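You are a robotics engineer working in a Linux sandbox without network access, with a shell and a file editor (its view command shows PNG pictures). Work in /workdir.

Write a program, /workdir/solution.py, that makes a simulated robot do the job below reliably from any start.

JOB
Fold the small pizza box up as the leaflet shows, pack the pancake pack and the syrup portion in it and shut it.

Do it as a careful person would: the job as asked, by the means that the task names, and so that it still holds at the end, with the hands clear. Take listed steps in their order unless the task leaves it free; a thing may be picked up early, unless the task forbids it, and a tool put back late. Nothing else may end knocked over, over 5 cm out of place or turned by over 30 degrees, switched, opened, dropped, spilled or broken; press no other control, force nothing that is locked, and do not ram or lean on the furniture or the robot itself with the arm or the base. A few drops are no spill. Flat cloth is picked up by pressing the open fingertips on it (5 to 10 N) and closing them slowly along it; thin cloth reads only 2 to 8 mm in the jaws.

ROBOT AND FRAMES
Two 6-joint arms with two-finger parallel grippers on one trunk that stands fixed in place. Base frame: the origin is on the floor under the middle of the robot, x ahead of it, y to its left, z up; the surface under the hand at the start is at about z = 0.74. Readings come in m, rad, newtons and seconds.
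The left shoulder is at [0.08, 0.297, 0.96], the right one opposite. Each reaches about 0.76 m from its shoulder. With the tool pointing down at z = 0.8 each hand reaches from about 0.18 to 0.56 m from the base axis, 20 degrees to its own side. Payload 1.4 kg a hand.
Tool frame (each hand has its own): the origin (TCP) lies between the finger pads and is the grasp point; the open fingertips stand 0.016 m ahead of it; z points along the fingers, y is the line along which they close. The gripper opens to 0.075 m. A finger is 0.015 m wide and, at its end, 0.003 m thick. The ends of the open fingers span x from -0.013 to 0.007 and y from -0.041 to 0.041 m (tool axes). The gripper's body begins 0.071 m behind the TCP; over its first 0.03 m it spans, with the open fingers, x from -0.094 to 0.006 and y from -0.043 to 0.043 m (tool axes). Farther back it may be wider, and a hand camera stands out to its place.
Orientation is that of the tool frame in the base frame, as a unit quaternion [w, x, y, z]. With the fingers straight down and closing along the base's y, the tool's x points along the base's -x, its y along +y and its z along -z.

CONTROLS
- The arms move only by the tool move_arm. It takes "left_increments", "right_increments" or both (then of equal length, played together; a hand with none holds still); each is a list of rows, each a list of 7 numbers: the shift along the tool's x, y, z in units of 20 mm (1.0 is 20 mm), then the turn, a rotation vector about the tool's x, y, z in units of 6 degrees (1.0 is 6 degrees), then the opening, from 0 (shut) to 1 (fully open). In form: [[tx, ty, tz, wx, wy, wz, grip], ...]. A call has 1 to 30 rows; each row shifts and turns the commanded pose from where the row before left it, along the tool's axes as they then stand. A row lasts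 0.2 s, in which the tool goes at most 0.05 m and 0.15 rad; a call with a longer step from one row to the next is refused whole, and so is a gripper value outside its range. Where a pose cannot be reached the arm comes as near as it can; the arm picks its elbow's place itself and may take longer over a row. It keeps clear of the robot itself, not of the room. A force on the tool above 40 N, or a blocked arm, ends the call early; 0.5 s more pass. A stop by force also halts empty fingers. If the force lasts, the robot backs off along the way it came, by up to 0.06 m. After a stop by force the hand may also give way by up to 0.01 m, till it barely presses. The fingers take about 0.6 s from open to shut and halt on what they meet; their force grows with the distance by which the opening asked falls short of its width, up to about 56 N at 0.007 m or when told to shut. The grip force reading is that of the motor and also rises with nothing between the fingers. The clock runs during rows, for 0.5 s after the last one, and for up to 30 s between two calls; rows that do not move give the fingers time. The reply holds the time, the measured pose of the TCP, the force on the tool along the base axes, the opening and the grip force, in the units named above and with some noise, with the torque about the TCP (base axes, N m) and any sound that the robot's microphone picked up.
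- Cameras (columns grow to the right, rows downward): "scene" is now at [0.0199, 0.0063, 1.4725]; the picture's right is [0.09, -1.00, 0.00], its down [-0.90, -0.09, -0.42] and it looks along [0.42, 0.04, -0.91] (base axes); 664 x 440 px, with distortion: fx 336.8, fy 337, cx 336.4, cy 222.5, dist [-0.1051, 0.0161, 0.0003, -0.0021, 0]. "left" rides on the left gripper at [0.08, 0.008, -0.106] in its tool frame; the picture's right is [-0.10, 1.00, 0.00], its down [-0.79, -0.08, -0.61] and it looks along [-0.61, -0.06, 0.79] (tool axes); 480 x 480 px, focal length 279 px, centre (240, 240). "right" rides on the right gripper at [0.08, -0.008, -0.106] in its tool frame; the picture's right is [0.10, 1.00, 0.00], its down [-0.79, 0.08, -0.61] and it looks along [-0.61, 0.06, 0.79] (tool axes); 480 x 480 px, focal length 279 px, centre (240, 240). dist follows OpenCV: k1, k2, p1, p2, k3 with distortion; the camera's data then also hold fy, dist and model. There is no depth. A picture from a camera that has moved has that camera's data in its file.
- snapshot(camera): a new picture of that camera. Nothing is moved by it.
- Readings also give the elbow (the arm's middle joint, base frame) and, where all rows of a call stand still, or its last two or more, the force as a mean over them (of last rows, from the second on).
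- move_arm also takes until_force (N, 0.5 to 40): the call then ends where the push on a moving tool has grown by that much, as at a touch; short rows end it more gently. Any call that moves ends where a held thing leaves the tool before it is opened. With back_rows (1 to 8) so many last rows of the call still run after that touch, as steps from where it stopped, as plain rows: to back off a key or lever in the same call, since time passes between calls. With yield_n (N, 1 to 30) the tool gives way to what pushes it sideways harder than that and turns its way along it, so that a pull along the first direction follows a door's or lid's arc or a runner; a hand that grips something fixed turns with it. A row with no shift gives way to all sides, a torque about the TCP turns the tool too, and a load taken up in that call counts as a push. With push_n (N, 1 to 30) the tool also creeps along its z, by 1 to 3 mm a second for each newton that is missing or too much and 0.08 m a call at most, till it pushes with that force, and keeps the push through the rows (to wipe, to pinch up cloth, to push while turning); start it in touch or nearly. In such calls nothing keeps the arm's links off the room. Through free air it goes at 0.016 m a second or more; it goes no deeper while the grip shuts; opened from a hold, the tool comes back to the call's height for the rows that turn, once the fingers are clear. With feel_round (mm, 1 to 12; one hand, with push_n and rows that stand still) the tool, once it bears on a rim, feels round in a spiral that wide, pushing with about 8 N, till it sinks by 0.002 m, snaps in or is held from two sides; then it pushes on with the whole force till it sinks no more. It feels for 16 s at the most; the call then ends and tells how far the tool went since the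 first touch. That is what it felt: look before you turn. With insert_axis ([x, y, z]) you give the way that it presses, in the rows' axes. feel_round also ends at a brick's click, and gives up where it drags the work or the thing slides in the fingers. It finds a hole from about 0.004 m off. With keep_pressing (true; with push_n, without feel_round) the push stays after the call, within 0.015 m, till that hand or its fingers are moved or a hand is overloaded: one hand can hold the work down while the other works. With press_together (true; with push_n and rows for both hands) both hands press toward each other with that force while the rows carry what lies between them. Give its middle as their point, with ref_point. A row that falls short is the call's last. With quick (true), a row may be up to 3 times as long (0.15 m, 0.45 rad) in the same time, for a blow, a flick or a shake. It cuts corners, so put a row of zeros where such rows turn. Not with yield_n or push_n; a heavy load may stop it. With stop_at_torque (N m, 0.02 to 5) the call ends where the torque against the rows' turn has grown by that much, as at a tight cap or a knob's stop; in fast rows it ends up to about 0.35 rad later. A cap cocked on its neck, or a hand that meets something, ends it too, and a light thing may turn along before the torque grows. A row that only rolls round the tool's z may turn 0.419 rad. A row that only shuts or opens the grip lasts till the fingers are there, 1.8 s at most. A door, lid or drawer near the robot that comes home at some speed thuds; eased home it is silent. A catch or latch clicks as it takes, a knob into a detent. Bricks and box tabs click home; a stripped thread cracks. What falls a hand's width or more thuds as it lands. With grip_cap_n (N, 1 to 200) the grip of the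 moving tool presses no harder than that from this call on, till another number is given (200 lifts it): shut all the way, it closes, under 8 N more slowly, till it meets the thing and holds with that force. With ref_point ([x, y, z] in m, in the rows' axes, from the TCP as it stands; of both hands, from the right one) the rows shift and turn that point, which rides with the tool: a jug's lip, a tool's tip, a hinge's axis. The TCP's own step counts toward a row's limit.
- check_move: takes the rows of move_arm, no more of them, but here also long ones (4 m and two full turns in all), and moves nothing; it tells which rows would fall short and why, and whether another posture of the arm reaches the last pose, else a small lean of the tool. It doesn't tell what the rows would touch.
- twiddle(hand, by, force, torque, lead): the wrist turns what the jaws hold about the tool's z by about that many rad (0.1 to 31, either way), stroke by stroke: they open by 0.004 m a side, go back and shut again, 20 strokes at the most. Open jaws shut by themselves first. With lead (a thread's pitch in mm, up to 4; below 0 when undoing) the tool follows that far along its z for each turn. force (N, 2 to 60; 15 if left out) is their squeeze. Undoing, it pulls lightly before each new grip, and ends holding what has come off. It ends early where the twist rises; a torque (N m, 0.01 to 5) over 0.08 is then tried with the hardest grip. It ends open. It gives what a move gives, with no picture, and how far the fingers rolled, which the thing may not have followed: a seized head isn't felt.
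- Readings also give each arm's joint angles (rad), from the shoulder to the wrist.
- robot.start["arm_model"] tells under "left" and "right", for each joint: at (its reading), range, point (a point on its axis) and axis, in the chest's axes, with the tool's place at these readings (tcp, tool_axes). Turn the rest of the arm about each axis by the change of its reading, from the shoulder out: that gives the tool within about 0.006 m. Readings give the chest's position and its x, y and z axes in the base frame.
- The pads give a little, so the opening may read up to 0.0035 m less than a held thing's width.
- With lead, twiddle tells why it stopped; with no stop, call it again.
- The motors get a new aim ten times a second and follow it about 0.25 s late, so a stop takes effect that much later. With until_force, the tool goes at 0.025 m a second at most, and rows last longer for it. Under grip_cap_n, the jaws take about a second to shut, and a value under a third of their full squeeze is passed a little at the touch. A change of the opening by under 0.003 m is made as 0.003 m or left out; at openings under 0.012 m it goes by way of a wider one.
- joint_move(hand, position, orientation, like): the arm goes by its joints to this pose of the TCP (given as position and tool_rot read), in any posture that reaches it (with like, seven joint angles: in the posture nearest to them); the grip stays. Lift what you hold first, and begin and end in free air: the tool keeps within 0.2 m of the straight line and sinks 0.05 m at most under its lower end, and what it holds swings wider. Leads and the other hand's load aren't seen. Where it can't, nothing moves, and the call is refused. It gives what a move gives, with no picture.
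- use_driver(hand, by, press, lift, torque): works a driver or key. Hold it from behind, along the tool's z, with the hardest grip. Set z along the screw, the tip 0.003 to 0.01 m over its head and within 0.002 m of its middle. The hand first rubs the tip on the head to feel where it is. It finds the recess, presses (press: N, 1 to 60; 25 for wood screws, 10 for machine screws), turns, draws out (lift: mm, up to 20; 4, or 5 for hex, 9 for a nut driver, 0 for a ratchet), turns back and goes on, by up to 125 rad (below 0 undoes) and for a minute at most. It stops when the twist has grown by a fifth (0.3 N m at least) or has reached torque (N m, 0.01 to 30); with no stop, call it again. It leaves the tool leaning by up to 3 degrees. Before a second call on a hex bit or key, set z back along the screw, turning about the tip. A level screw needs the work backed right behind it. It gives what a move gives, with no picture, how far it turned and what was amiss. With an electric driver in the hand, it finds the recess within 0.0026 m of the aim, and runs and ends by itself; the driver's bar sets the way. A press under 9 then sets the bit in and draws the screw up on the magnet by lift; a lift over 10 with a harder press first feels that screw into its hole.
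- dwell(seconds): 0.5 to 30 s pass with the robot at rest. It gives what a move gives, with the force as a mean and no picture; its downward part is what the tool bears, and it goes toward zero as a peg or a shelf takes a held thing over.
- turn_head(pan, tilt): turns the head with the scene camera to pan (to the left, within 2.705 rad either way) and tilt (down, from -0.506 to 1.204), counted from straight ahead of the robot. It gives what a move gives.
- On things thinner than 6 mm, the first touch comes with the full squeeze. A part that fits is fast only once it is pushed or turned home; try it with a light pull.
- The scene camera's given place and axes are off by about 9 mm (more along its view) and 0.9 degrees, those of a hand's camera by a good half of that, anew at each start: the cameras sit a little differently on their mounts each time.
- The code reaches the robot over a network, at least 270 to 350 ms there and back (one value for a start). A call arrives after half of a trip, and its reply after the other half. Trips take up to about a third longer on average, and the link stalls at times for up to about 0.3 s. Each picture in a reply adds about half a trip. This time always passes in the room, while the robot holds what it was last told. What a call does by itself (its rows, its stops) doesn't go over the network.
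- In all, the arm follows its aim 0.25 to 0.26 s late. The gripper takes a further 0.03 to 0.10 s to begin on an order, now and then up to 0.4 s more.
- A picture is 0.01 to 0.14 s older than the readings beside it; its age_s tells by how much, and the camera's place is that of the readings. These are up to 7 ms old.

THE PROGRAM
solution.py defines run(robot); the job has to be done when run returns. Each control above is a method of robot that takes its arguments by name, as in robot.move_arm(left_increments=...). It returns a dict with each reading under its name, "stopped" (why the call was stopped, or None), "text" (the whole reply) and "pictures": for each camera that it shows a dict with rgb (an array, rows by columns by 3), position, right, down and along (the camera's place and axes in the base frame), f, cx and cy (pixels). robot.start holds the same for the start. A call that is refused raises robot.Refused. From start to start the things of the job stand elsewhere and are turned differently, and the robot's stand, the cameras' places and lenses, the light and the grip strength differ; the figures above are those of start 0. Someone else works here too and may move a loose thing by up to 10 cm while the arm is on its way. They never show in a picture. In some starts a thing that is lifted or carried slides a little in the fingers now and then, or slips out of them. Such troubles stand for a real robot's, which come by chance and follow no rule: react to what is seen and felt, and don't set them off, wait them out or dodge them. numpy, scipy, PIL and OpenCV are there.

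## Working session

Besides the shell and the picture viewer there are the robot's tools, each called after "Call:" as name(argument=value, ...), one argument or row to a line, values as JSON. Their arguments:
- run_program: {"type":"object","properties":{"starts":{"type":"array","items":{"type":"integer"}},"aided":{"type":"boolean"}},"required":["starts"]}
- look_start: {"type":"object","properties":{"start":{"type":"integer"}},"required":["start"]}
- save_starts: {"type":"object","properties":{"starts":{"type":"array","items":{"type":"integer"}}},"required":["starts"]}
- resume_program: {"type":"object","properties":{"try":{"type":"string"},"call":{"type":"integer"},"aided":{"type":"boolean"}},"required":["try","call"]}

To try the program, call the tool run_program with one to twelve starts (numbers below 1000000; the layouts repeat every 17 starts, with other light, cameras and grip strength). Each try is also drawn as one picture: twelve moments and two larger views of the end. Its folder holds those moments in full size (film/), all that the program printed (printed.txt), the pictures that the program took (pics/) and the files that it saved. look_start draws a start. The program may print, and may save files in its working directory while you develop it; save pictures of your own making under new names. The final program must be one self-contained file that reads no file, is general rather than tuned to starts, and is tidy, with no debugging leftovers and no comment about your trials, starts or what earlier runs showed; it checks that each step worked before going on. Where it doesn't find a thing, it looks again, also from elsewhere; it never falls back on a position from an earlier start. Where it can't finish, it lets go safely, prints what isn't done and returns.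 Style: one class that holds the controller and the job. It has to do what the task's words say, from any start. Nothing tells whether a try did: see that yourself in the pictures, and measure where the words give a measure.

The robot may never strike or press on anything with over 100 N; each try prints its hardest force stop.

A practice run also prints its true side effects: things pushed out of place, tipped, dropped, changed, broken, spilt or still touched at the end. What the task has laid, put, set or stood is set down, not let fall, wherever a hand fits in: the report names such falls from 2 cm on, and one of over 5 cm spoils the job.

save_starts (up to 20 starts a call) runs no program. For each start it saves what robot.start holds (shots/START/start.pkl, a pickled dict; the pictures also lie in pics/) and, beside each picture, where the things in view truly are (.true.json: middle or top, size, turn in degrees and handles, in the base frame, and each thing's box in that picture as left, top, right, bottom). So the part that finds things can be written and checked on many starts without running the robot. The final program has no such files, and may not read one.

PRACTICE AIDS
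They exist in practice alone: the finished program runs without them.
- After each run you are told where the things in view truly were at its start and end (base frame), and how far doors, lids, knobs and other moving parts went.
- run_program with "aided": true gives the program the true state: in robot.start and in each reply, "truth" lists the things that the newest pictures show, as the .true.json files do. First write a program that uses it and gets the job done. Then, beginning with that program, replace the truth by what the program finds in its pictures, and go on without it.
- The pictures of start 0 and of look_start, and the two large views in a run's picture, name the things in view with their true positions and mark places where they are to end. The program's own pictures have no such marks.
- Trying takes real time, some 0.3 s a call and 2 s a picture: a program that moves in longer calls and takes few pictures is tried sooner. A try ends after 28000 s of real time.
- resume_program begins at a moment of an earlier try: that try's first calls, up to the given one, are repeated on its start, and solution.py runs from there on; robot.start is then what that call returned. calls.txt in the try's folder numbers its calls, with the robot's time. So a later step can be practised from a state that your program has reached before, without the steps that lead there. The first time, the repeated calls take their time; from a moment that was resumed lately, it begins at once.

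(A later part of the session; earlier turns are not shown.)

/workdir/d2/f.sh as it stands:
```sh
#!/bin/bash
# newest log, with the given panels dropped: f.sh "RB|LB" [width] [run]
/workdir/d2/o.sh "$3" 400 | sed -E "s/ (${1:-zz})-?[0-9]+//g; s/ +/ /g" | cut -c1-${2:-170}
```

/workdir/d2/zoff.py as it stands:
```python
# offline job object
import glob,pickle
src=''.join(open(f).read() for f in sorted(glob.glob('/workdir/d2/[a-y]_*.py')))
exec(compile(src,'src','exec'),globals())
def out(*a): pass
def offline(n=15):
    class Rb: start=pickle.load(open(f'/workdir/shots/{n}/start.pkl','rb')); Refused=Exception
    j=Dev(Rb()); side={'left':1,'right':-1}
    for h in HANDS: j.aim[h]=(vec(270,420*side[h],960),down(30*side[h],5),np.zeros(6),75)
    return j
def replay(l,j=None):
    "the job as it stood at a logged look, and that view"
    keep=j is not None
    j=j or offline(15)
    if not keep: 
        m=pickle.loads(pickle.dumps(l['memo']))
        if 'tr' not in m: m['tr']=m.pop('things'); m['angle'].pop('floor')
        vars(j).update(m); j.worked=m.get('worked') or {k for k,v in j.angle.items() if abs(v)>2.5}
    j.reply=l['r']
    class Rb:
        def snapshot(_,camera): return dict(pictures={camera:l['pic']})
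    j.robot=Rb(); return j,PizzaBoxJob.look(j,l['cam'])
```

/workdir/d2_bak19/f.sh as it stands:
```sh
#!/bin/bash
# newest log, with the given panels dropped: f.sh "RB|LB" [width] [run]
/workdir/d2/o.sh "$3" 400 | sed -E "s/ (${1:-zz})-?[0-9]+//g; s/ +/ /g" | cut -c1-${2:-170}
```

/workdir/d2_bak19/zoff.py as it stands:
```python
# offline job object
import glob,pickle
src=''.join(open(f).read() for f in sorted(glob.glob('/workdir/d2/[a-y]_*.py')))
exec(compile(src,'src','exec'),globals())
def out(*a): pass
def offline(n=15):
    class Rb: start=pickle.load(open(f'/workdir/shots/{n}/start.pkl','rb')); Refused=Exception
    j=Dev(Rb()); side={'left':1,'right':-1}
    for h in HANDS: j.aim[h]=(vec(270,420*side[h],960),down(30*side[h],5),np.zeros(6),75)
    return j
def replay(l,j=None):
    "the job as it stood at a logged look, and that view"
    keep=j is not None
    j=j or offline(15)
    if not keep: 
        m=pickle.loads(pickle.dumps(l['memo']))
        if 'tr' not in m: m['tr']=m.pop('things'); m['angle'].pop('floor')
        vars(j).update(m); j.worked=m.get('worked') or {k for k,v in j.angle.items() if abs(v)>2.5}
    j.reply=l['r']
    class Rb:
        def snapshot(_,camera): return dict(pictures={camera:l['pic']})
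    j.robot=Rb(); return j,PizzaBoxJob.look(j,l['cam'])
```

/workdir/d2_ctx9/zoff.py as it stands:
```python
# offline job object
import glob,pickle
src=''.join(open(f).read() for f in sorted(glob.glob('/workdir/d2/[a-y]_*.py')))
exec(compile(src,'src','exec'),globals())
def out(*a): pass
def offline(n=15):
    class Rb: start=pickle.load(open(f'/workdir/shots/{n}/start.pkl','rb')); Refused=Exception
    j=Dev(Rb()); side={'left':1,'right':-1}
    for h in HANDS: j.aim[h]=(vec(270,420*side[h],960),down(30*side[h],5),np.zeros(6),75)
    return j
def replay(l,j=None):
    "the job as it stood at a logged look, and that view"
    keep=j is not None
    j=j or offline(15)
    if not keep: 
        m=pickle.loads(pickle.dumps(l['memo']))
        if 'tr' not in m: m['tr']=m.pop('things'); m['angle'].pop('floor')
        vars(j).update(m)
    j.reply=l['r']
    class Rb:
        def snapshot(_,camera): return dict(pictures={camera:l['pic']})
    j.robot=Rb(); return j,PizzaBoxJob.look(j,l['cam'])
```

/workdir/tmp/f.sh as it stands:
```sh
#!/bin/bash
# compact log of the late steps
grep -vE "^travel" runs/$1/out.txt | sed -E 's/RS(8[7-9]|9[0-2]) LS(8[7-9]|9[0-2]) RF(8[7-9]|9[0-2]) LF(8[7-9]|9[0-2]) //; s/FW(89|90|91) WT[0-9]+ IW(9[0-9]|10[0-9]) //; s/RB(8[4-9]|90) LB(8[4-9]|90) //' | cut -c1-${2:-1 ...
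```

```bash
cd /workdir; for s in 34 39 43 46 48; do echo == $s; tmp/f.sh 133_start$s 200 | awk '/== shutting/{p=1} p' | awk '/^wings/{n++} n>=4' | head -9 | cut -c1-190; done; cat d2/d_ctl.py
```

```text
== 34
wings[385] r[-81 -17 120] e[-1 3 -3] F[0 0 0] w75/0 l[83 -18 138] e[0 -1 0] F[0 -1 1] w75/0 | box[428 59] y162 BW90 LID75 RW88 LW87 FL57  
   see[388] box[428 59] y162 BW90 LID75 RW88 LW87 FL57 sh0.94 
reopen[393] l[1 -133 108] e[1 0 1] F[-1 -1 0] | box[428 59] y162 BW82 LID61 RW87 LW87 FL57  
   see[395] box[428 59] y162 BW82 LID61 RW87 LW87 FL57 sh0.95 
stop[400] r[-1 97 29] e[-1 2 1] F[0 -2 -1] w75/0 | box[430 63] y161 BW82 LID61 RW87 LW87 FL57  
lip[405] l[0 -48 145] e[0 1 3] F[0 0 0] w75/0 | box[430 63] y161 BW82 LID61 RW87 LW87 FL57  
shut[406] r[-1 87 32] e[-1 -6 4] F[-1 -4 1] w75/0 l[3 -44 59] e[3 2 0] F[0 3 -1] w60/2 | box[432 70] y161 BW88 LID86 RW88 LW87 FL111  
shut[407] r[-2 92 30] e[-2 -1 2] F[0 0 0] w75/0 l[3 -54 61] e[3 1 0] F[2 -1 -2] w75/0 | box[435 76] y161 BW89 LID88 RW88 LW87 FL91  
shut[408] r[1 135 85] e[1 2 -3] F[0 1 1] w75/0 l[2 -57 108] e[2 -1 -3] F[2 0 1] w75/0 | box[435 76] y161 BW89 LID88 RW88 LW87 FL91  
== 39
wings[460] r[-81 -22 117] e[-1 -2 -6] F[0 0 0] w75/0 l[85 -18 136] e[3 0 -2] F[0 0 1] w75/0 | box[455 20] y152 BW90 LID76 RW87 LW87 FL63  
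   see[463] box[455 20] y152 BW90 LID76 RW87 LW87 FL63 sh0.88 
reopen[468] l[2 -131 103] e[2 0 0] F[-2 -1 0] | box[455 19] y152 BW82 LID61 RW86 LW86 FL63  
   see[470] box[455 19] y152 BW82 LID61 RW86 LW86 FL63 sh0.98 
stop[475] r[-2 94 28] e[-2 -1 0] F[-1 -1 0] w75/0 | box[458 24] y152 BW83 LID61 RW86 LW86 FL63  
lip[480] l[1 -49 143] e[1 -1 1] F[2 -1 -1] w75/0 | box[458 25] y152 BW83 LID62 RW86 LW86 FL63  
shut[481] r[-3 85 31] e[-3 -8 3] F[0 -4 1] w75/0 l[3 -45 56] e[3 0 -2] F[0 3 -1] w60/1 | box[462 32] y152 BW88 LID87 RW88 LW86 FL113  
shut[482] r[-2 91 28] e[-2 -2 0] F[0 0 1] w75/0 l[2 -47 66] e[2 8 5] F[0 1 -5] w75/2 r[4 0 0] | box[466 36] y152 BW87 LID84 RW88 LW86 FL101  
shut[483] r[0 132 85] e[0 -1 -3] F[0 2 1] w75/0 l[3 -56 106] e[3 0 -5] F[0 1 0] w75/0 | box[466 37] y152 BW87 LID83 RW87 LW86 FL92  
== 43
wings[414] r[-80 -20 120] e[0 0 -3] F[3 2 1] w75/0 l[82 -18 135] e[0 -1 -4] F[0 1 1] w75/0 | box[446 44] y164 BW90 LID76 RW88 LW88 FL62  
   see[417] box[446 44] y164 BW90 LID76 RW88 LW88 FL62 sh0.98 
reopen[422] l[1 -131 106] e[1 1 2] F[-3 -3 0] | box[446 44] y164 BW83 LID61 RW87 LW87 FL62  
   see[424] box[446 44] y164 BW83 LID61 RW87 LW87 FL62 sh0.97 
stop[429] r[1 97 29] e[1 2 1] F[-1 -2 0] w75/0 | box[447 46] y163 BW83 LID61 RW87 LW87 FL62  
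lip[434] l[-1 -49 143] e[-1 1 2] F[-3 2 0] w75/0 | box[447 47] y163 BW83 LID62 RW87 LW87 FL62  
shut[435] r[-1 86 32] e[-1 -7 4] F[-1 -4 2] w75/0 l[2 -38 62] e[2 8 4] F[1 2 -2] w60/1 | box[449 55] y164 BW87 LID82 RW88 LW87 FL119  
shut[436] r[-2 91 29] e[-2 -2 1] F[1 0 0] w75/0 l[2 -51 61] e[2 5 0] F[2 -1 -1] w75/0 | box[451 60] y164 BW88 LID88 RW88 LW87 FL91  
shut[437] r[0 133 86] e[0 0 -2] F[0 0 1] w75/0 l[2 -54 107] e[2 2 -4] F[0 0 0] w75/0 | box[451 60] y164 BW88 LID88 RW88 LW87 FL91  
== 46
wings[429] r[-80 -18 121] e[-1 2 -3] F[1 1 0] w75/0 l[82 -18 135] e[0 0 -3] F[1 0 0] w75/0 | box[330 154] y179 BW90 LID75 RW87 LW87 FL62  
   see[432] box[330 154] y179 BW90 LID75 RW87 LW87 FL62 sh0.99 ERR  MOVED14
  tight {'l joints': -2}
reopen[437] l[0 -131 104] e[0 0 0] F[0 0 0] | box[330 152] y179 BW82 LID60 RW86 LW86 FL62  
   see[439] box[330 152] y179 BW82 LID60 RW86 LW86 FL62 sh0.99 ERR RW+5
   see[443] box[330 152] y179 BW82 LID60 RW86 LW86 FL62 sh1.00 ERR RW+5
stop[444] r[-1 99 31] e[-1 4 3] F[0 -2 0] w75/0 | box[330 153] y179 BW82 LID60 RW86 LW86 FL62  
   see[448] box[330 154] y179 BW82 LID60 RW86 LW86 FL62 sh0.99 ERR RW+5
lip[449] l[-1 -45 147] e[-1 1 1] F[0 1 -1] w75/0 | box[330 154] y179 BW82 LID61 RW86 LW86 FL62  
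== 48
wings[468] r[-79 -18 119] e[0 2 -5] F[0 -1 1] w75/0 l[82 -17 134] e[0 1 -4] F[0 0 0] w75/0 | box[393 74] y161 BW90 LID76 RW87 LW87 FL57  
   see[471] box[393 74] y161 BW90 LID76 RW87 LW87 FL57 sh0.93 
reopen[476] l[1 -132 108] e[1 0 1] F[-3 -2 -1] | box[393 74] y161 BW82 LID61 RW86 LW86 FL57  
   see[478] box[393 74] y161 BW82 LID61 RW86 LW86 FL57 sh0.99 
stop[483] r[0 98 27] e[0 3 -1] F[-1 -2 0] w75/0 | box[395 77] y161 BW82 LID61 RW86 LW86 FL57  
lip[488] l[-1 -45 146] e[-1 2 3] F[-2 0 0] w75/0 | box[395 77] y161 BW82 LID60 RW86 LW86 FL57  
shut[489] r[-1 88 31] e[-1 -5 3] F[0 -5 0] w75/0 l[0 -44 58] e[0 2 0] F[1 2 -1] w60/1 | box[396 84] y162 BW88 LID85 RW88 LW86 FL111  
shut[490] r[-1 93 29] e[-1 0 1] F[0 0 -1] w75/0 l[0 -48 65] e[0 8 4] F[-1 1 -5] w75/0 r[3 0 0] | box[400 91] y162 BW87 LID86 RW88 LW86 FL97  
shut[491] r[0 135 84] e[0 2 -4] F[0 0 1] w75/0 l[1 -54 107] e[1 2 -3] F[2 0 1] w75/0 | box[400 91] y162 BW87 LID85 RW88 LW86 FL92  

class PizzaBoxJob:
    def __init__(self, robot):
        self.robot, self.reply = robot, robot.start
        self.flaws = dict(USUAL_FLAWS)
        self.skew = {name: np.zeros(6) for name in ("scene", *HANDS)}  # true less given pose of each camera
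        self.front, self.back = HANDS  # the hands at the front wall's end and at the lid's
        self.leaflet = self.edge = None
        self.calibrated = self.locked = self.jolted = self.shut = False
        self.clicks, self.share, self.inset, self.nip = 0, 1, INSET, 0
        self.worked = set()  # the creases that have been bent
        self.wanted = None  # the thing that is being fetched
        self.tray = None  # the waypoint at which the front hand holds the front wall, while it does
        self.box, self.angle = ROOM, dict.fromkeys(CREASES, 0.0)
        self.things, self.packed = {}, {}  # the poses of those on the table, and of those in the box in its frame
        self.command, self.aim, self.mount, self.unsure = {}, {}, {}, set()
        for hand in HANDS:
            self.adopt(hand)
            (p, R), (c, C) = self.read(hand), given_pose(robot.start["pictures"][hand])
            self.mount[hand] = (c - p) @ R, R.T @ C
        self.unsure.clear()

    # ---- Moving the arms

    def read(self, hand):
        w, *xyz = self.reply[hand + "_tool_rot"]
        R = Rotation.from_quat([*xyz, w]).as_matrix()
        return 1000 * vec(*self.reply[hand + "_position"]) + R @ TIP, R

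    def width(self, hand):
        return 1000 * self.reply[hand + "_grip_width"]

    def laden(self, hand):
        return bool(self.wanted) and abs(self.width(hand) - SIZES[self.wanted][1]) < 12

    def pose(self, hand):
        return true_pose(hand, self.flaws[hand], *self.read(hand))

    def tip(self, hand):
        """Where a hand's fingertips are in the box's frame."""
        return (self.pose(hand)[0] - self.box[0]) @ self.box[1]

    def adopt(self, hand):
        """Takes the readings for the command, which is roughly right after a stop."""
        width = self.aim[hand][3] if hand in self.aim else min(OPEN, self.width(hand))
        self.command[hand] = self.read(hand)
        self.aim[hand] = (*self.pose(hand), np.zeros(6), width)
        self.unsure.add(hand)

    def room(self, poses):
        """How many mm the arms keep from their limits, each other and what stands around, along the poses' last axis."""
        room, balls, n = {}, [], len(HULL)
        off_plate = lambda b: (np.hypot(np.maximum(b[..., 0] - 170, 0), np.maximum(b[..., 2] - 866, 0)) - GUARD[:, 4]).min(-1)
        for hand, (p, R, wrench, width) in poses.items():
            q, spare = motor_angles(hand, self.flaws[hand], p, R)
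            b = hull(hand, p, R, width)
            balls.append(guard(hand, q))
            room[hand, "reach"] = 3 * spare
            room[hand, "joints"] = 150 * np.minimum(q - LIMITS[0], LIMITS[1] - q).min(-1)
            room[hand, "table"] = (b[..., 2] - TABLE - RADII)[..., :n - 1].min(-1)
            room[hand, "plate"] = off_plate(balls[-1])
            if np.abs(wrench[..., :3]).max() > 5:
                q = wound_up(hand, q, wrench)
                room[hand, "force"] = np.minimum(off_plate(guard(hand, q)), 8 + 150 * np.minimum(q - LIMITS[0], LIMITS[1] - q).min(-1))
                room[hand, "strain"] = 125 - np.linalg.norm(forward(hand, q)[0][3][0] - p, axis=-1)
            if self.leaflet:
                room[hand, "leaflet"] = (self.off_leaflet(b) - RADII).min(-1)
                room[hand, "edge"] = np.where(p[..., 2] < TABLE + 8, ((b[..., n::len(FINGERS), :] - self.edge[0]) @ self.edge[1]).min(-1), 99)
            for name in self.things.keys() - {self.wanted}:
                room[hand, name] = (self.off_thing(name, b) - RADII).min(-1)
        if len(balls) > 1:
            gaps = np.linalg.norm(balls[0][..., None, :] - balls[1][..., None, :, :], axis=-1)
            room["arms"] = (gaps - GUARD[:, 4] - GUARD[:, 4:]).min((-1, -2))
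        return {key: value.min(-1) for key, value in room.items()}

    def goods(self):
        """The poses in the room of the things to pack, wherever they are."""
        return self.things | {name: (self.box[0] + self.box[1] @ p, self.box[1] @ R) for name, (p, R) in self.packed.items()}

    def off_leaflet(self, points):
        origin, axes, size = self.leaflet
        return np.linalg.norm(np.maximum(np.abs((points - origin) @ axes) - size, 0), axis=-1)

    def off_thing(self, name, points):
        (origin, axes), half = self.goods()[name], SIZES[name] / 2
        return np.linalg.norm(np.maximum(np.abs((points - origin) @ axes - half * Z) - half, 0), axis=-1)

    def margins(self, rows):
        """The room along rows for one or both hands, the other hand staying where it is."""
        n = max(map(len, rows.values()))
        room = self.room({hand: columns(rows.get(hand, [self.aim[hand]]), n) for hand in HANDS})
        return {key: value for key, value in room.items() if key == "arms" or key[0] in rows}

    def margin(self, rows):
        return min(self.margins(rows).values())

    def rows(self, hand, path, frame=None):
        """The rows of a path from its own first waypoint on."""
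        return sample(self.aim[hand], [dict(path[0], rows=1)] + path[1:], frame or self.box)

    def move(self, hand, path, cap=200, tag="", **other):
        """Follows waypoints in the box's frame, the other hand keeping step with its own."""
        if not self.play({h: sample(self.aim[h], mine, self.box) for h, mine in {hand: path, **other}.items()}, cap, tag):
            raise Mishap("a hand was stopped")

    def play(self, rows, cap=200, tag=""):
        """The soft joints are wound up beyond each pose by as much as gives the forces asked for."""
        self.audit(rows)
        n, goals = max(map(len, rows.values())), {}
        for hand, mine in rows.items():
            p, R, wrench, width = columns(mine, n)
            q = wound_up(hand, motor_angles(hand, self.flaws[hand], p, R)[0], wrench)
            goals[hand] = list(zip(*forward(hand, np.clip(q, *LIMITS))[0][3], np.minimum(width, OPEN)))
            self.aim[hand] = mine[-1]
        table, source = {hand: [] for hand in rows}, []
        for i in range(n):
            legs = {}
            for hand in rows:
                (p0, R0), (p1, R1, _) = self.command[hand], goals[hand][i]
                legs[hand] = p1 - R1 @ TIP - p0 + R0 @ TIP, logm(R0.T @ R1)
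            k = 1 + int(max(max(np.linalg.norm(d) / 48, np.linalg.norm(w) / 0.145) for d, w in legs.values()))
            source += [i] * k
            for hand, (d, w) in legs.items():
                for j in range(k):
                    shift = (self.command[hand][1] @ expm(w * j / k)).T @ d / k
                    table[hand].append([*map(float, np.r_[shift / 20, np.degrees(w) / k / 6, goals[hand][i][2] / OPEN])])
                self.command[hand] = goals[hand][i][:2]
        for i in range(0, len(source), 30):
            self.reply = self.robot.move_arm(grip_cap_n=cap, **{hand + "_increments": part[i:i + 30] for hand, part in table.items()})
            self.clicks += "click" in self.reply.get("heard", "")
            if self.reply["stopped"] or any("out of reach" in key for key in self.reply):
                self.show(rows, tag, True)
                return self.carry_on(rows, source[i:], cap)
        self.show(rows, tag, False)
        return True

    def carry_on(self, rows, source, cap):
        """After a stop. Plays the rest of the rows if all that happened is that open jaws lost touch with the card."""
        aims, loss = dict(self.aim), re.search(r"row (\d+) \((\w+) hand\): the held thing left", self.reply["stopped"] or "")
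        for hand in HANDS:
            self.adopt(hand)
        if not loss:
            return False
        rest = {hand: rows.get(hand, [])[source[int(loss[1]) - 1]:] or [aims[hand]] for hand in HANDS}
        return rest[loss[2]][0][3] > 0 and self.play(rest, cap)

    def reseat(self, hand):
        """After a stop the command's whereabouts are lost; a move by the joints in free air sets it anew."""
        p, R = self.read(hand)
        *xyz, w = Rotation.from_matrix(R).as_quat()
        for shift in (10 * Z, 15 * X, 15 * np.sign(FOOT[hand][1]) * Y):
            try:
                self.reply = self.robot.joint_move(hand=hand, position=((p + shift - R @ TIP) / 1000).tolist(), orientation=[w, *xyz],
                                                   like=self.reply[hand + "_joint angles"])
            except self.robot.Refused:
                continue
            self.adopt(hand)
            self.command[hand] = p + shift, R
            self.unsure.discard(hand)
            return

    def clearance(self, hand, rows):
        """For each row, how far the hand and the forearm stay from the card and the table."""
        card = np.concatenate([t + CARD[name] @ Q.T for name, (t, Q) in placements(self.angle, self.box).items()])
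        p, R, width = columns(rows, len(rows), (0, 1, 3))
        balls, radii = hull(hand, p, R, width), RADII
        if self.laden(hand):
            ends = vec(-1, 1)[:, None] * (SIZES[self.wanted][0] / 2 - 20) * R[:, None, :, 0]
            balls, radii = np.concatenate([balls, p[:, None] + ends], 1), np.r_[radii, 25, 25]
        return (np.minimum(cKDTree(card).query(balls)[0], balls[..., 2] - TABLE) - radii).min(1)

    def route(self, hand, start, end):
        """Rows through free air: away from the start, across by the joints, and in to the end."""
        rest = (*forward(hand, np.radians([0, 10, -10, 65, 0, 0]))[0][3], np.zeros(6), end[3])

        def across(a, b):
            q0, q1 = inverse(hand, *a[:2])[0], inverse(hand, *b[:2])[0]
            n = 2 + int(max(np.abs(q1 - q0).max() / 0.11, np.linalg.norm(b[0] - a[0]) / 38))
            return [(p, R, np.zeros(6), end[3]) for p, R in zip(*forward(hand, np.linspace(q0, q1, n)[1:])[0][3])]

        def exits(row):
            ways = [[step(by=up * Z - back * row[1][:, 2], speed=25)]
                    for up, back in ((0, 0), (30, 0), (0, 40), (70, 0), (40, 50), (120, 0), (0, 100), (80, 80), (180, 0))]
            ways += [[step(by=-back * row[1][:, 2], speed=25), step(by=up * Z, speed=25)] for up, back in ((90, 70), (130, 110))]
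            ways = [sample(row, way, ROOM) for way in ways]
            floor, room = min(self.clearance(hand, [row])[0], 25) - 6, min(self.margin({hand: [row]}), 10) - 6
            return [way for way in ways if self.clearance(hand, way).min() >= floor and self.margin({hand: way}) >= room] or ways[:1]

        options = [(leave, via, enter) for leave in exits(start) for enter in exits(end) for via in ([], [rest])]
        best = None
        for leave, via, enter in sorted(options, key=lambda o: len(o[0]) + 14 * len(o[1]) + len(o[2])):
            stops = [leave[-1], *via, enter[-1]]
            middle = sum((across(a, b) for a, b in zip(stops, stops[1:])), [])
            room = min(self.clearance(hand, middle).min() - 15, self.margin({hand: middle}))
            if best is None or room > best[0]:
                best = room, leave + middle + enter[-2::-1] + [end]
            if room >= 12:
                break
        self.note("route", round(best[0]), len(best[1])) if best[0] < 8 else 0
        return best[1]

    def travel(self, hand, goal, frame=None, cap=200):
        if hand == self.front:
            self.free_tray()
        for _ in range(2):
            if hand in self.unsure:
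                if self.aim[hand][0][2] < TABLE + 75:
                    self.play({hand: sample(self.aim[hand], [step(by=Z * (TABLE + 80 - self.aim[hand][0][2]))], ROOM)}, cap)
                self.reseat(hand)
            if not self.play({hand: self.route(hand, self.aim[hand], self.rows(hand, [goal], frame)[0])}, cap, "travel"):
                raise Mishap("the way is blocked")
            if np.linalg.norm(self.read(hand)[0] - self.command[hand][0]) < 14:
                return
            self.note("astray", I(self.read(hand)[0] - self.command[hand][0]))
            self.adopt(hand)

    def park(self, *hands):
        for hand in hands:
            side = np.sign(FOOT[hand][1])
            goal = step(vec(270, 420 * side, 960), down(30 * side, 5), width=OPEN)
            if np.linalg.norm(self.aim[hand][0] - goal["p"]) > 25:
                self.travel(hand, goal, ROOM)
```

```bash
cd /workdir; cat d2/f_plan.py; cat d2/c_card.py
```

```text
    # ---- Choosing how to do a thing, and where on the table

    def choose(self, way, busy=None, enough=20):
        """The room, the option and the rows of the first option with enough room, else of the one with most.

        `busy` holds the rows that the other hand goes through meanwhile; the hand itself then counts as at its path's end.
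        """
        best = -np.inf, None, None
        for option in way.options:
            rows = self.rows(way.hand, sum(way.make(*option), []))
            room = min(self.room({way.hand: columns(rows, 0)}).values())
            if busy and room > best[0]:
                mine = rows[-1:] if len(busy) > 1 else rows
                room = min(room, self.room({way.hand: columns(mine, 0), self.other(way.hand): columns(busy, 0)})["arms"] + 3)
            if room > best[0]:
                best = room, option, rows
            if room >= enough:
                break
        return best

    def other(self, hand):
        return self.front if hand == self.back else self.back

    def room_for(self, work, hold=None):
        """The room for some manoeuvres of one hand and for the other hand's hold, and the rows of the former."""
        rooms, options, _ = zip(*map(self.choose, work))
        rows = sum((self.rows(way.hand, sum(way.make(*option)[:way.held], [])) for way, option in zip(work, options) if way.held != 0), [])
        return min(*rooms, self.choose(hold, rows)[0] if hold else 99), rows

    def approach(self, way, busy=None, cap=200):
        """Brings the hand to the start of a manoeuvre and gives its parts, made from a fresh look at things."""
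        for _ in range(4):
            room, option, rows = self.choose(way, busy or [self.aim[self.other(way.hand)]])
            self.note("choose", round(room)) if room < 8 else 0
            if room < -12:
                raise Mishap("there is no room")
            far = np.linalg.norm(rows[0][0] - self.aim[way.hand][0]) > 30
            self.travel(way.hand, way.make(*option)[0][0], cap=cap)
            if far:
                self.see()
            parts = way.make(*option)
            rows = self.rows(way.hand, sum(parts, []))
            if np.linalg.norm(rows[0][0] - self.aim[way.hand][0]) < 12 and self.margin({way.hand: rows}) > -20:
                return parts
        raise Mishap("things keep moving")

    def room_at(self, way, origins, axes, enough=30):
        """Roughly, the room for a manoeuvre with the box at each of many places."""
        best, mirror = np.full(len(origins), -99.0), mirroring(self.box[1])
        for option in way.options:
            left = best < enough
            if left.any():
                p, R, wrench, width = columns(extremes(self.rows(way.hand, sum(way.make(*option), []), ROOM)), 0)
                turned = lambda v: v @ axes[left].swapaxes(1, 2)
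                p, wrench = origins[left, None] + turned(p), np.concatenate([turned(wrench[:, :3]), mirror[1] * turned(wrench[:, 3:])], -1)
                room = self.room({way.hand: (p, axes[left, None] @ R * mirror, wrench, np.broadcast_to(width, p.shape[:-1]))})
                best[left] = np.maximum(best[left], np.min(list(room.values()), 0))
        return best

    def card_room(self, origins, axes):
        """How far the card keeps from the leaflet, the things and the robot, and its floor from the table's edge."""
        card = np.concatenate([t + CARD[name] @ Q.T for name, (t, Q) in placements(self.angle, ROOM).items()])
        card = origins[:, None] + card @ axes.swapaxes(1, 2)
        room = [self.off_leaflet(card), card[..., 0] - np.where(card[..., 2] > 830, 180, 105), (card[:, :len(CARD["floor"])] - self.edge[0]) @ self.edge[1] + 10]
        return np.min([part.min(1) for part in room + [self.off_thing(name, card) for name in self.things]], 0)

    def drags(self):
        """The holds with which the box can be slid: on the tray's front, on a raised side, or else on the flat card."""
        if self.tray:
            return [self.tray_hold()]
        names = [name for name in ("RS", "LS") if self.angle[name] > 55] or [name for name in ("RS", "LS") if self.angle[name] > 15]
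        drags = [Way(hand, lambda name, *how: side_grip(name, self.angle[name], *how), [(name, y * end, lean * end)])
                 for name in names for hand, end in ((self.back, 1), (self.front, -1)) for y, lean in ((10, 15), (40, 28))]
        pins = [Way(hand, lambda *how: [pin(*how, 6, 60), UNPIN], [(vec(x, 30 * end, 3), down(-90 * end + swing, 15))])
                for hand, end in ((self.back, 1), (self.front, -1)) for x in (0, -45) for swing in (-40 * end, 0)]
        roomy = lambda ways, least: [way for way in ways if self.choose(way)[0] > least]
        return roomy(drags, 2) or roomy(drags, -5) or roomy(pins, -5)

    def better_place(self, jobs, enough):
        """A drag, and the places and turns through which it takes the box to more room; None if there is none.

        Each job is some work and a hold, and room for any one of them will do.
        """
        (origin, axes), here = self.box, max(self.room_for(*job)[0] for job in jobs)
        drags = here < enough and self.drags()
        if not drags:
            return None
        turns = 0 if isinstance(drags[0].options[0][0], np.ndarray) else 10
        grid = np.array(product(range(-13, 14), range(-12, 13), range(-turns, turns + 1)))
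        origins, frames = origin + grid * (20, 25, 0), turn(Z, 8 * grid[:, 2]) @ axes
        aside = lambda p: np.abs(p * mirroring(axes) - (410, 70, TABLE))
        near = (aside(origins) < np.maximum((135, 160, 1), aside(origin) + 1)).all(1) & (frames[:, 0, 0] < max(-0.68, axes[0, 0] + 0.01)) | (np.abs(grid) < 2).all(1)
        grid, origins, frames = grid[near], origins[near], frames[near]
        card, start = self.card_room(origins, frames), np.abs(grid).sum(1).argmin()
        a, b = cKDTree(grid).query_pairs(1.8, output_type="ndarray").T
        costs, before = [], []
        for drag in drags:
            p, R, wrench, width = self.rows(drag.hand, drag.make(*drag.options[0])[0], ROOM)[-1]
            reach = self.room_at(Way(drag.hand, lambda: [[step(p, R, width=width)]], [()]), origins, frames)
            toll = 0.45 + np.maximum(12 - card, 0) / 3 + np.maximum(14 - reach, 0) / 3
            graph = coo_matrix((np.linalg.norm(grid[a] - grid[b], axis=1) * (toll[a] + toll[b]) / 2, (a, b)), (len(grid),) * 2)
            for found, part in zip((costs, before), dijkstra(graph, False, start, True)):
                found.append(part)
        cost, best = np.min(costs, 0), (here + 2, None)
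        for work, hold in jobs:
            room = np.minimum(card + 5, 30)
            for way in work + [hold] * bool(hold):
                left = room - cost > max(best[0], -40)
                room[~left] = -np.inf
                room[left] = np.minimum(room[left], self.room_at(way, origins[left], frames[left]))
            for _ in range(24):
                i = (room - cost).argmax()
                if min(room[i], 20) - cost[i] > best[0]:
                    self.box = origins[i], frames[i]
                    best = max(best, (min(room[i], self.room_for(work, hold)[0], 20) - cost[i], i), key=lambda pair: pair[0])
                    room[np.abs(grid - grid[i]).max(1) < 2] = -np.inf
        self.box, route = (origin, axes), [best[1]]
        if best[1] is None:
            return None
        self.note("place", round(here), "->", round(best[0] + cost[best[1]]), "cost", round(cost[best[1]]), grid[best[1]])
        which = np.argmin(costs, 0)[best[1]]
        while route[-1] != start:
            route.append(before[which][route[-1]])
        return drags[which], origins[route[::-1]], 8 * grid[route[::-1], 2]

    def place(self, *jobs):
        """Slides the box over the table till there is room for one of these jobs."""
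        for enough in (12, 4, 0, -5):
            found = self.better_place(jobs, enough)
            if not found:
                return
            drag, origins, spins = found
            hand, release = drag.hand, []
            self.park(self.other(hand))
            if not self.tray:
                grip, release = self.approach(drag)
                self.move(hand, grip, tag="drag")
            (origin, axes), (p, R, wrench, width) = self.box, self.aim[hand]
            p = vec(*p[:2], max(p[2], self.pose(hand)[0][2] - 3))
            if np.linalg.norm(origin - origins[0]) < 15 and self.width(hand) > 0.8:
                stops = np.c_[origins, spins]
                stops = np.concatenate([np.linspace(a, b, 4)[1:] for a, b in zip(stops, stops[1:])] + [stops[-1:]] * 2)
                force = min(-3, wrench[2]) * (Z - 0.45 * unit(origins[-1] - origins[-2]))
                rows = [(goal + Q @ (p - origin), Q @ R, np.r_[force, 0 * Z], width) for goal, Q in zip(stops[:, :3], turn(Z, stops[:, 3]))]
                self.box = origins[-1], turn(Z, spins[-1]) @ axes
                if not self.play({hand: rows}, TRAY_GRIP if self.tray else 200, "slide"):
                    raise Mishap("the box is stuck")
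            if release:
                self.move(hand, release)
            name = drag.options[0][0]
            self.see(**{name: max(35, self.angle[name])} if isinstance(name, str) else {})

# ---- The blank. Its frame has x toward the right side, y toward the lid and z up from the table.
def mirrored(points):
    return [(-x, y) for x, y in reversed(points)]


def symmetric(points):
    return points + mirrored(points)


SIDE = [(81.5, -83.2), (132.1, -83.2), (132.1, 83.2), (81.5, 83.2)]
BACK_EAR = [(84.5, 83.2), (130.2, 83.2), (130.2, 123), (120, 142), (84.5, 142)]
FRONT_EAR = [(x, -y) for x, y in reversed(BACK_EAR)]
WING = [(77.2, 144), (88, 147.5), (98, 155), (109, 170), (119.5, 192), (119.5, 277), (77.2, 293)]
# For each panel: the one it hangs on, a point of its crease, the way it points when flat, and its outline.
PANELS = {
    "floor": (None, None, None, symmetric([(81.5, -86.5), (81.5, 86.5)])),
    "RS": ("floor", (81.5, 0), X, SIDE), "LS": ("floor", (-81.5, 0), -X, mirrored(SIDE)),
    "RF": ("RS", (0, -83.2), -Y, FRONT_EAR), "LF": ("LS", (0, -83.2), -Y, mirrored(FRONT_EAR)),
    "RB": ("RS", (0, 83.2), Y, BACK_EAR), "LB": ("LS", (0, 83.2), Y, mirrored(BACK_EAR)),
    "FW": ("floor", (0, -86.5), -Y, symmetric([(82.5, -137.5), (82.5, -86.5)])),
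    "WT": ("FW", (0, -137.5), -Y, symmetric([(78.5, -144.4), (78.5, -137.5)])),
    "IW": ("WT", (0, -144.4), -Y, symmetric([(27, -192.4), (28, -195.4), (60, -195.4), (61.5, -192.4), (75.5, -192.4), (78.5, -144.4)])),
    "BW": ("floor", (0, 86.5), Y, symmetric([(81.5, 86.5), (81.5, 137.6)])),
    "LID": ("BW", (0, 137.6), Y, symmetric([(77.2, 137.6), (77.2, 300.7)])),
    "RW": ("LID", (77.2, 0), X, WING), "LW": ("LID", (-77.2, 0), -X, mirrored(WING)),
    "FL": ("LID", (0, 300.7), Y, symmetric([(71, 300.7), (60, 343)]))}


def placements(angle, box):
    """Where each panel's flat coordinates go, as a shift and a rotation, for these crease angles."""
    placed = {"floor": box}
    for name, (parent, point, out, _) in PANELS.items():
        if parent:
            (t, R), p, Q = placed[parent], vec(*point, 1.5), turn(np.cross(out, Z), angle[name])
            placed[name] = t + R @ (p - Q @ p), R @ Q
    return placed


def scatter(outline, gap=14):
    """Points all over a convex outline."""
    corners = np.c_[outline, np.full(len(outline), 1.5)]
    rim = np.concatenate([np.linspace(a, b, 2 + int(np.linalg.norm(b - a) / gap))[:-1] for a, b in zip(corners, np.roll(corners, -1, 0))])
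    grid = np.mgrid[-140:140:2 * gap, -200:350:2 * gap, 1.5:2].reshape(3, -1).T
    return np.r_[rim, [p for p in grid if cv2.pointPolygonTest(np.float32(outline), p[:2], False) > 0] or rim[:1]]


CARD = {name: scatter(panel[3]) for name, panel in PANELS.items()}
```

```bash
cd /workdir; cat d2/e_see.py
```

```text
    # ---- Seeing

    def camera(self, name, given, flaws, skew):
        """The true pose of a camera from the given one."""
        p, R = given
        if name in HANDS:
            c, C = self.mount[name]
            p, R = true_pose(name, flaws[name], p - R @ C.T @ c, R @ C.T)
            p, R = p + R @ c, R @ C
        return p + R @ skew[name][:3], R @ expm(skew[name][3:])

    def look(self, name):
        picture = self.robot.snapshot(camera=name)["pictures"][name]
        view = dict(picture, name=name, given=given_pose(picture))
        view["p"], view["R"] = self.camera(name, view["given"], self.flaws, self.skew)
        solids = []
        for hand in HANDS:
            (p, R), width = self.pose(hand), self.width(hand)
            solids += [p + (FINGER + width / 2 * Y) * (1, side, 1) @ R.T for side in (1, -1)] + [p + PALM @ R.T]
            if self.laden(hand):
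                solids.append(p + CUBE * (SIZES[self.wanted] / 2 + (8, 4, 16)) @ R.T)
            if hand != name:
                solids += [c + (r + (3 if link == 3 else -7)) * BALL for c, (link, *_, r) in zip(hull(hand, p, R, width), HULL)]
        if self.edge and name == "scene":
            solids.append(vec(90, 0, 845) + CUBE * (76, 420, 3))
        return develop(view, paint(view, solids), paint(view, slabs(self.box, self.angle) if self.edge else []))

    def survey(self):
        """Finds the flat blank with the arms out of the way. If its lid lies to the left, the job is done in mirror image."""
        flat = slabs(ROOM, self.angle)
        for pan, tilt in ((0.05, 1.12), (0.05, 0.95), (0.4, 1.1), (-0.3, 1.1)):
            self.reply = self.robot.turn_head(pan=pan, tilt=tilt)
            view = self.look("scene")
            pose = match(view, view["brown"], flat, TABLE_TOP, 600, np.arange(0, 360, 4))[1]
            (origin, axes), _, share, _ = align([dict(view)], pose, self.angle, dict(box=(30, 8), scene=(7, 0.7)), (6, 4, 3, 2, 2))
            if share > 0.6:
                mirrored = axes[0, 0] > 0
                self.box = origin, axes * vec(-1 if mirrored else 1, 1, 1)
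                self.front, self.back = HANDS[::-1] if mirrored else HANDS
                self.edge, self.leaflet = self.edge or find_edge(view), find_leaflet(view)
                return view
        raise Unfinished("the blank is not to be seen")

    def vantage(self, hand, target, swing, pitch, roll, distance):
        """The waypoint in the room from which a hand's camera has the target above its fingers."""
        ray = target - FOOT[hand]
        R = down(np.degrees(np.arctan2(ray[1], ray[0])) + swing, pitch, roll)
        return step(target - R @ (self.mount[hand][0] + distance * unit(vec(-0.35, 0, 1))), R, width=OPEN)

    def visit(self, hand, targets, way):
        """Brings a hand's camera to one of the targets from a given side, if there is room for that."""
        for distance, target in itertools.product((230, 280, 330), targets):
            goal = self.vantage(hand, target, *way, distance)
            rows = self.rows(hand, [goal], ROOM)
            if self.margin({hand: rows}) > 25 and self.clearance(hand, rows)[0] > 50:
                self.travel(hand, goal, ROOM)
                return True
        return False

    def tour(self, hand):
        """Pictures of the blank from many sides."""
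        targets = sorted((self.box[0] + self.box[1] @ vec(x, y, 0) for x in (0, 60, -60) for y in (-70, 20, 110, 200)),
                         key=lambda p: np.linalg.norm(p - FOOT[hand] * (0, 0.5, 1) - 400 * X))
        views = [self.look(hand) for way in VIEWPOINTS if self.visit(hand, targets, way)]
        self.park(hand)
        return views

    def calibrate(self, views):
        """Finds the arms' flaws and the cameras' skew that explain where the views show the blank and the fingertips."""
        doubt = np.r_[6, 6, 9, [0.011] * 3, [3.3, 3.3, 6, 0.006, 0.006, 0.005] * 2,
                      np.tile(np.r_[8, 3, 1.3, np.radians([0.5, 0.15, 0.3, 1.9, 1.7, 2.8]), 1, 1.1, 1.1], 2), 30, 30, 0.1]
        tips = {hand: (FINGERTIP + self.width(hand) / 2 * Y) * np.array([(1, 1, 1), (1, -1, 1)]) for hand in HANDS}
        mine = {name: [view for view in views if view["name"] == name] for name in ("scene", *HANDS)}

        def unpack(x):
            x = x * doubt
            flaws = {hand: USUAL_FLAWS[hand] + d for hand, d in zip(HANDS, x[18:42].reshape(2, 12))}
            return flaws, dict(zip(mine, x[:18].reshape(3, 6))), vec(*x[42:44], 0), expm(x[44] * Z)

        def predicted(name, given, flaws, skew, shift, spin):
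            p, R = self.camera(name, given, flaws, skew)
            return self.box[0] + (p - self.box[0] - shift) @ spin, spin.T @ R

        def tip_pixels(hand, skew):
            c, C = self.mount[hand]
            return project(dict(mine[hand][0], p=c + C @ skew[:3], R=C @ expm(skew[3:])), tips[hand])

        def sighted(view, first):
            if first and view["name"] in HANDS:
                swivel(view, self.box)
                align([view], self.box, self.angle, {view["name"]: (25, 8)}, (20, 14, 10))
            *_, share, information = align([view], self.box, self.angle, {view["name"]: (25, 8)}, (7, 5, 3, 2, 2))
            spread = np.linalg.inv(information[-7:, -7:] + np.diag(vec(*[100] * 3, 1, 1, 1, 0.4) ** -2))[:6, :6] / 3
            weight = np.linalg.cholesky(np.linalg.inv(spread + np.diag(vec(*[0.4] * 3, *[0.0012] * 3) ** 2))).T
            return *view["given"], view["p"], view["R"], weight * (share > 0.6)

        def misfits(x):
            model = unpack(x)
            errors = [(tip_pixels(hand, model[1][hand]) - seen[hand]).ravel() / 0.5 for hand in HANDS]
            for name, (c, C, p, R, weight) in sightings.items():
                c, C = predicted(name, (c, C), *model)
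                error = apply(weight, np.c_[c - p, logm(C @ R.swapaxes(1, 2))])
                errors.append((error / (1 + (error ** 2).sum(1, keepdims=True) / 25) ** 0.25).ravel())
            return np.concatenate(errors + [x])

        x = np.zeros(len(doubt))
        light = {hand: np.percentile([view["light"] for view in mine[hand]], 80, axis=0) for hand in HANDS}
        seen = {hand: [fingertip(light[hand], guess) for guess in tip_pixels(hand, np.zeros(6))] for hand in HANDS}
        for first in (True, False):
            for view in views:
                view["p"], view["R"] = predicted(view["name"], view["given"], *unpack(x))
            sightings = {name: columns([sighted(view, first) for view in mine[name]], 0, range(5)) for name in mine}
            fit = least_squares(misfits, x, max_nfev=12)
            x = fit.x
        self.debug = fit.fun
        self.flaws, self.skew, shift, spin = unpack(x)
        self.box = self.box[0] + shift, spin @ self.box[1]
        for hand in HANDS:
            self.aim[hand] = (*true_pose(hand, self.flaws[hand], *self.command[hand]), *self.aim[hand][2:])

    def clutter(self, view, but=None):
        """The pixels of the leaflet and of the things to pack."""
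        origin, axes, size = self.leaflet
        solids = [origin + CUBE * (size + 8) @ axes.T] + [p + SKINS[name] @ R.T for name, (p, R) in self.goods().items() if name != but]
        return cv2.dilate(paint(view, solids), np.ones((5, 5))) > 0

    def spot(self, name, view, pose, reach, in_box=False):
        """The score and the pose of a thing to pack in a view. It is warmer than the table, and both redder and paler than the card."""
        card, tint = paint(view, slabs(self.box, self.angle)), view["tint"]
        odd = np.where(cv2.dilate(card, np.ones((5, 5))), 0, (tint - 0.05) / 0.025)
        inside = (cv2.erode(card, np.ones((5, 5))) > 0) & np.isfinite(tint)
        if in_box and inside.any():
            odd[inside] = 8 * np.abs(tint[inside] / np.median(tint[inside]) - 1.05) - 3
        odd = np.float32(np.where(self.clutter(view, name), 0, np.nan_to_num(np.clip(odd, -1, 1))))
        for reach, turns in ((reach, np.arange(0, 180, 9)), (25, np.arange(-12, 13, 3))):
            score, pose = match(view, odd, [SKINS[name]], pose, reach, turns if SIZES[name][0] > SIZES[name][1] else [0])
        return score, pose

    def find(self, name, views):
        """Seeks a thing all over the table and in the box, looking from elsewhere while it doesn't show."""
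        self.things.pop(name, None)
        places = [(TABLE_TOP, 700)] + [(self.box, 110, True)] * self.locked
        lookouts = product([self.box[0]] * self.locked + [vec(420, y, TABLE) for y in (380, -380, 150, -150)], VIEWPOINTS[:2], HANDS)
        for target, way, hand in [(None, None, None)] + lookouts:
            if hand:
                self.park(self.other(hand))
                views = [self.look("scene"), self.look(hand)] if self.visit(hand, [target], way) else []
            score, (p, R) = max([(0, ROOM)] + [self.spot(name, view, *place) for view in views for place in places], key=lambda found: found[0])
            if score > 0.55:
                inside = (p - self.box[0]) @ self.box[1], self.box[1].T @ R
                if self.locked and (np.abs(inside[0] + SKINS[name] @ inside[1].T - 8 * Y) < (73, 77, 50)).all():
                    self.packed[name] = inside
                else:
                    self.things[name] = p, R
                return
        raise Unfinished(f"the {name} is not to be seen")

    def bent(self):
        """The creases that have been worked and are free to move."""
        fixed = [*LOCKED] * bool(self.locked or self.tray) + ["RB", "LB"] * ("BW" in self.worked) + ["RW", "LW"] * self.wings_in()
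        return [name for name in CREASES if name in self.worked and name not in fixed + ["BW"] * self.lid_low() + ["WT"]]

    def fit(self, views, expected, loose, start=None):
        """Fits the box to the views, searching through all angles of the loose creases. Returns how well it fits, the box and its angles."""
        spread = {name: 3 if name in self.bent() else 0.1 for name in CREASES} | dict.fromkeys(loose, 6) | {"WT": 0.5}
        spread.update(box=(25, 6), scene=(0.7, 0.07), left=(1.5, 0.4), right=(1.5, 0.4))
        box, angle, _, _ = align([dict(views[0])], start or self.box, expected, spread, (12, 8, 5, 3))
        for _ in range(2):
            angle = settled(angle)
            for crease in loose:
                tried = angle[crease] + np.arange(-120, 120, 1.5 if crease in ("BW", "LID") else 3)
                tried = [a for a in tried if possible(crease, angle | {crease: a})] or [expected[crease]]
                angle[crease] = max(tried, key=lambda a: evidence(views, box, angle | {crease: a}, crease) - min(abs(a - expected[crease]) / 4, 7))
            copies = [dict(view) for view in views]
            box, angle, share, _ = align(copies, box, angle, spread | {"box": (4, 1.5)}, (5, 3, 2, 2) if loose else (9, 5, 3, 2, 2))
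            if share > 0.93:
                break
        return share - 2 * np.mean([misfit(view, box, angle) for view in copies]), box, settled(angle)

    def perceive(self, views, loose):
        """Fits the box where it is expected. Failing that, seeks it all round, in the other shapes that it may have taken."""
        for view in views:
            view["clutter"] = self.clutter(view)
        best = self.fit(views, self.angle, loose)
        if best[0] < 0.85:
            shapes = LID_SHAPES if "BW" in self.worked else FRONT_SHAPES if "FW" in self.bent() else []
            starts = []
            for shape in [{}] + shapes:
                angle = self.angle | shape
                found = match(views[0], np.where(views[0]["clutter"], 0, views[0]["brown"]), slabs(ROOM, angle), self.box, 170, np.arange(-42, 43, 6))[1]
                for box in (self.box, found):
                    box, fitted, share, _ = align([dict(views[0])], box, angle, dict.fromkeys(shape, 8) | dict(box=(25, 6), scene=(0.7, 0.07)), (10, 6, 4, 3))
                    starts.append((share - 2 * misfit(views[0], box, fitted), fitted, box))
            for (_, angle, box), creases in itertools.product(sorted(starts, key=lambda start: -start[0])[:3], (self.bent(), [])):
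                quality, *fit = self.fit(views, angle, creases, box)
                best = max(best, (quality - 0.04, *fit), key=lambda fit: fit[0])
                if best[0] > 0.85:
                    break
        return best

    def faces_box(self, hand):
        (p, R), (c, C) = self.pose(hand), self.mount[hand]
        local = (np.concatenate(slabs(self.box, self.angle)) - p - R @ c) @ R @ C
        return (np.abs(local[:, :2]).max(1) < 0.8 * local[:, 2]).mean() > 0.15

    def see(self, least=0.62, **guess):
        """Looks at the box and the things. The creases named have just been worked, and may stand near the angles given."""
        self.angle.update(guess)
        self.worked.update(guess)
        for _ in range(2):
            views = [self.look(name) for name in ("scene", *filter(self.faces_box, HANDS))]
            self.share, box, angle = self.perceive(views, [name for name in guess if name != "WT"])
            if self.share > 0.72:
                break
        if self.share < least:
            raise Mishap("the box is not as expected")
        self.box, self.angle = box, angle
        views += [self.look(hand) for hand in HANDS if self.wanted in self.things and not self.faces_box(hand)
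                  and np.linalg.norm(self.aim[hand][0] - self.things[self.wanted][0]) < 130]
        for name, pose in self.things.items():
            score, pose = max((self.spot(name, view, pose, 130) for view in views), key=lambda found: found[0])
            if score > 0.58:
                self.things[name] = pose
        return views
```

```bash
cd /workdir; cat tmp/dg.py; cat tmp/rs.py; cat tmp/ov.py; ls runs/133_start49/pics | tail -150 | head -60 | tr '\n' ' '
```

```text
import sys,time
exec(open('/workdir/d2/zoff.py').read())
def load(run,n):
    l=[l for l in pickle.load(open('/workdir/runs/%s/log.pkl'%run,'rb')) if l['n']<=n][-1]
    j=offline(15); vars(j).update(pickle.loads(pickle.dumps(l['memo']))); j.reply=l['r']; j.note=lambda *a:print('   #',*a); return j
def where(j):
    mi=mirroring(j.box[1]); A=mi[:,None]*j.box[1]
    return '(%d,%d,%d)'%(*(j.box[0]*mi)[:2],round(np.degrees(np.arctan2(A[1,0],A[0,0]))%360))
def why(j,work,hold):
    o=''; rows_=j.room_for(work)[1]
    for w in work+[hold]*bool(hold):
        m,opt,rows=j.choose(w,rows_ if w is hold else None); r=j.room({w.hand:columns(rows,0)}); o+=' | %s %d %s %s'%(w.hand[0],m,opt,{k[1][:5]:int(v) for k,v in r.items() if v<15})
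    return o+' card %d'%j.card_room(j.box[0][None],j.box[1][None])[0]
def tryplace(j,*jobs,enough=12):
    b=j.box; f=j.better_place(jobs,enough)
    if f: j.box=f[1][-1],turn(Z,f[2][-1])@j.box[1]
    for job in jobs: print('  ',where(j),why(j,*job))
    j.box=b
# replay the late sees of runs offline
import sys,glob
exec(open('/workdir/d2/zoff.py').read())
for d in sys.argv[1:]:
    L=pickle.load(open('/workdir/runs/%s/log.pkl'%d,'rb')); o=d+':'
    first=[l['n'] for l in L if l.get('tag')=='wings']
    if not first: continue
    for k,l in enumerate(L):
        if not l.get('seen') or l['n']<first[0]: continue
        i=k-1
        while L[i]['cam']!='scene': i-=1
        j,v=replay(L[i]); views=[v]+[replay(x,j)[1] for x in L[i+1:k]]
        T=l['memo']['T']; guess=dict(l['memo']['guess'])
        if T['BW']+T['LID']<160 or not guess: continue
        if 'FL' not in guess and 'RW' not in guess: guess['FL']=90
        if j.slope(('BW','LID'))>163: j.angle=settled(j.angle)
        j.angle.update(guess)
        q,box,a=j.perceive(views,list(guess)); j.angle=a
        ok=j.flap_in()==(T['BW']+T['LID']+T['FL']>255)
        o+=' [%d %s%.2f %d/%d/%d~%d/%d/%d]'%(l['n'],'' if ok else 'WRONG ',q,a['BW'],a['LID'],a['FL'],T['BW'],T['LID'],T['FL'])
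    print(o,flush=True)
# ov.py run n1,n2 : overlay of the seen state on the views of those sees
import sys
exec(open('/workdir/d2/zoff.py').read())
L=pickle.load(open('/workdir/runs/%s/log.pkl'%sys.argv[1],'rb')); tiles=[]
for n in map(int,sys.argv[2].split(',')):
    k=[i for i,l in enumerate(L) if l.get('seen') and l['n']==n][-1]; m=L[k]['memo']; i=k-1
    while L[i].get('cam'):
        j,v=replay(L[i]); im=np.ascontiguousarray(v['rgb'][...,::-1]); S=5 if v['name']=='scene' else 1.2
        px=project(v,np.concatenate(slabs(m['box'],m['angle']))); c=project(v,m['box'][0][None])[0] if v['name']=='scene' else vec(240,240)
        M=np.float32([[S,0,288-S*c[0]],[0,S,288-S*c[1]]]); im=cv2.warpAffine(im,M,(576,576),flags=cv2.INTER_CUBIC)
        pts=rim(placements(m['angle'],m['box']))[0]; ok=unhidden(v,placements(m['angle'],m['box']),pts)
        for p in project(v,pts[ok])@M[:,:2].T+M[:,2]:
            if abs(p).max()<3000: cv2.circle(im,tuple(map(int,p)),1,(255,255,0),-1)
        cv2.putText(im,'%d %s BW%d LID%d FL%d'%(n,v['name'],*[m['angle'][a] for a in('BW','LID','FL')]),(4,16),0,.55,(0,255,255),1); tiles.append(im)
        if L[i]['cam']=='scene': break
        i-=1
while len(tiles)%3: tiles.append(0*tiles[0])
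cv2.imwrite('/workdir/tmp/a.png',np.vstack([np.hstack(tiles[i:i+3]) for i in range(0,len(tiles),3)]))
496_right.json 496_right.png 498_scene.json 498_scene.png 499_left.json 499_left.png 500_right.json 500_right.png 506_scene.json 506_scene.png 507_left.json 507_left.png 508_right.json 508_right.png 511_scene.json 511_scene.png 512_left.json 512_left.png 513_scene.json 513_scene.png 514_left.json 514_left.png 515_scene.json 515_scene.png 516_left.json 516_left.png 518_scene.json 518_scene.png 519_left.json 519_left.png 522_scene.json 522_scene.png 523_left.json 523_left.png 525_scene.json 525_scene.png 526_left.json 526_left.png 527_right.json 527_right.png 531_scene.json 531_scene.png 532_left.json 532_left.png 533_right.json 533_right.png 535_scene.json 535_scene.png 536_left.json 536_left.png 537_right.json 537_right.png 543_scene.json 543_scene.png 544_left.json 544_left.png 545_right.json 545_right.png 548_scene.json 548_scene.png 
```

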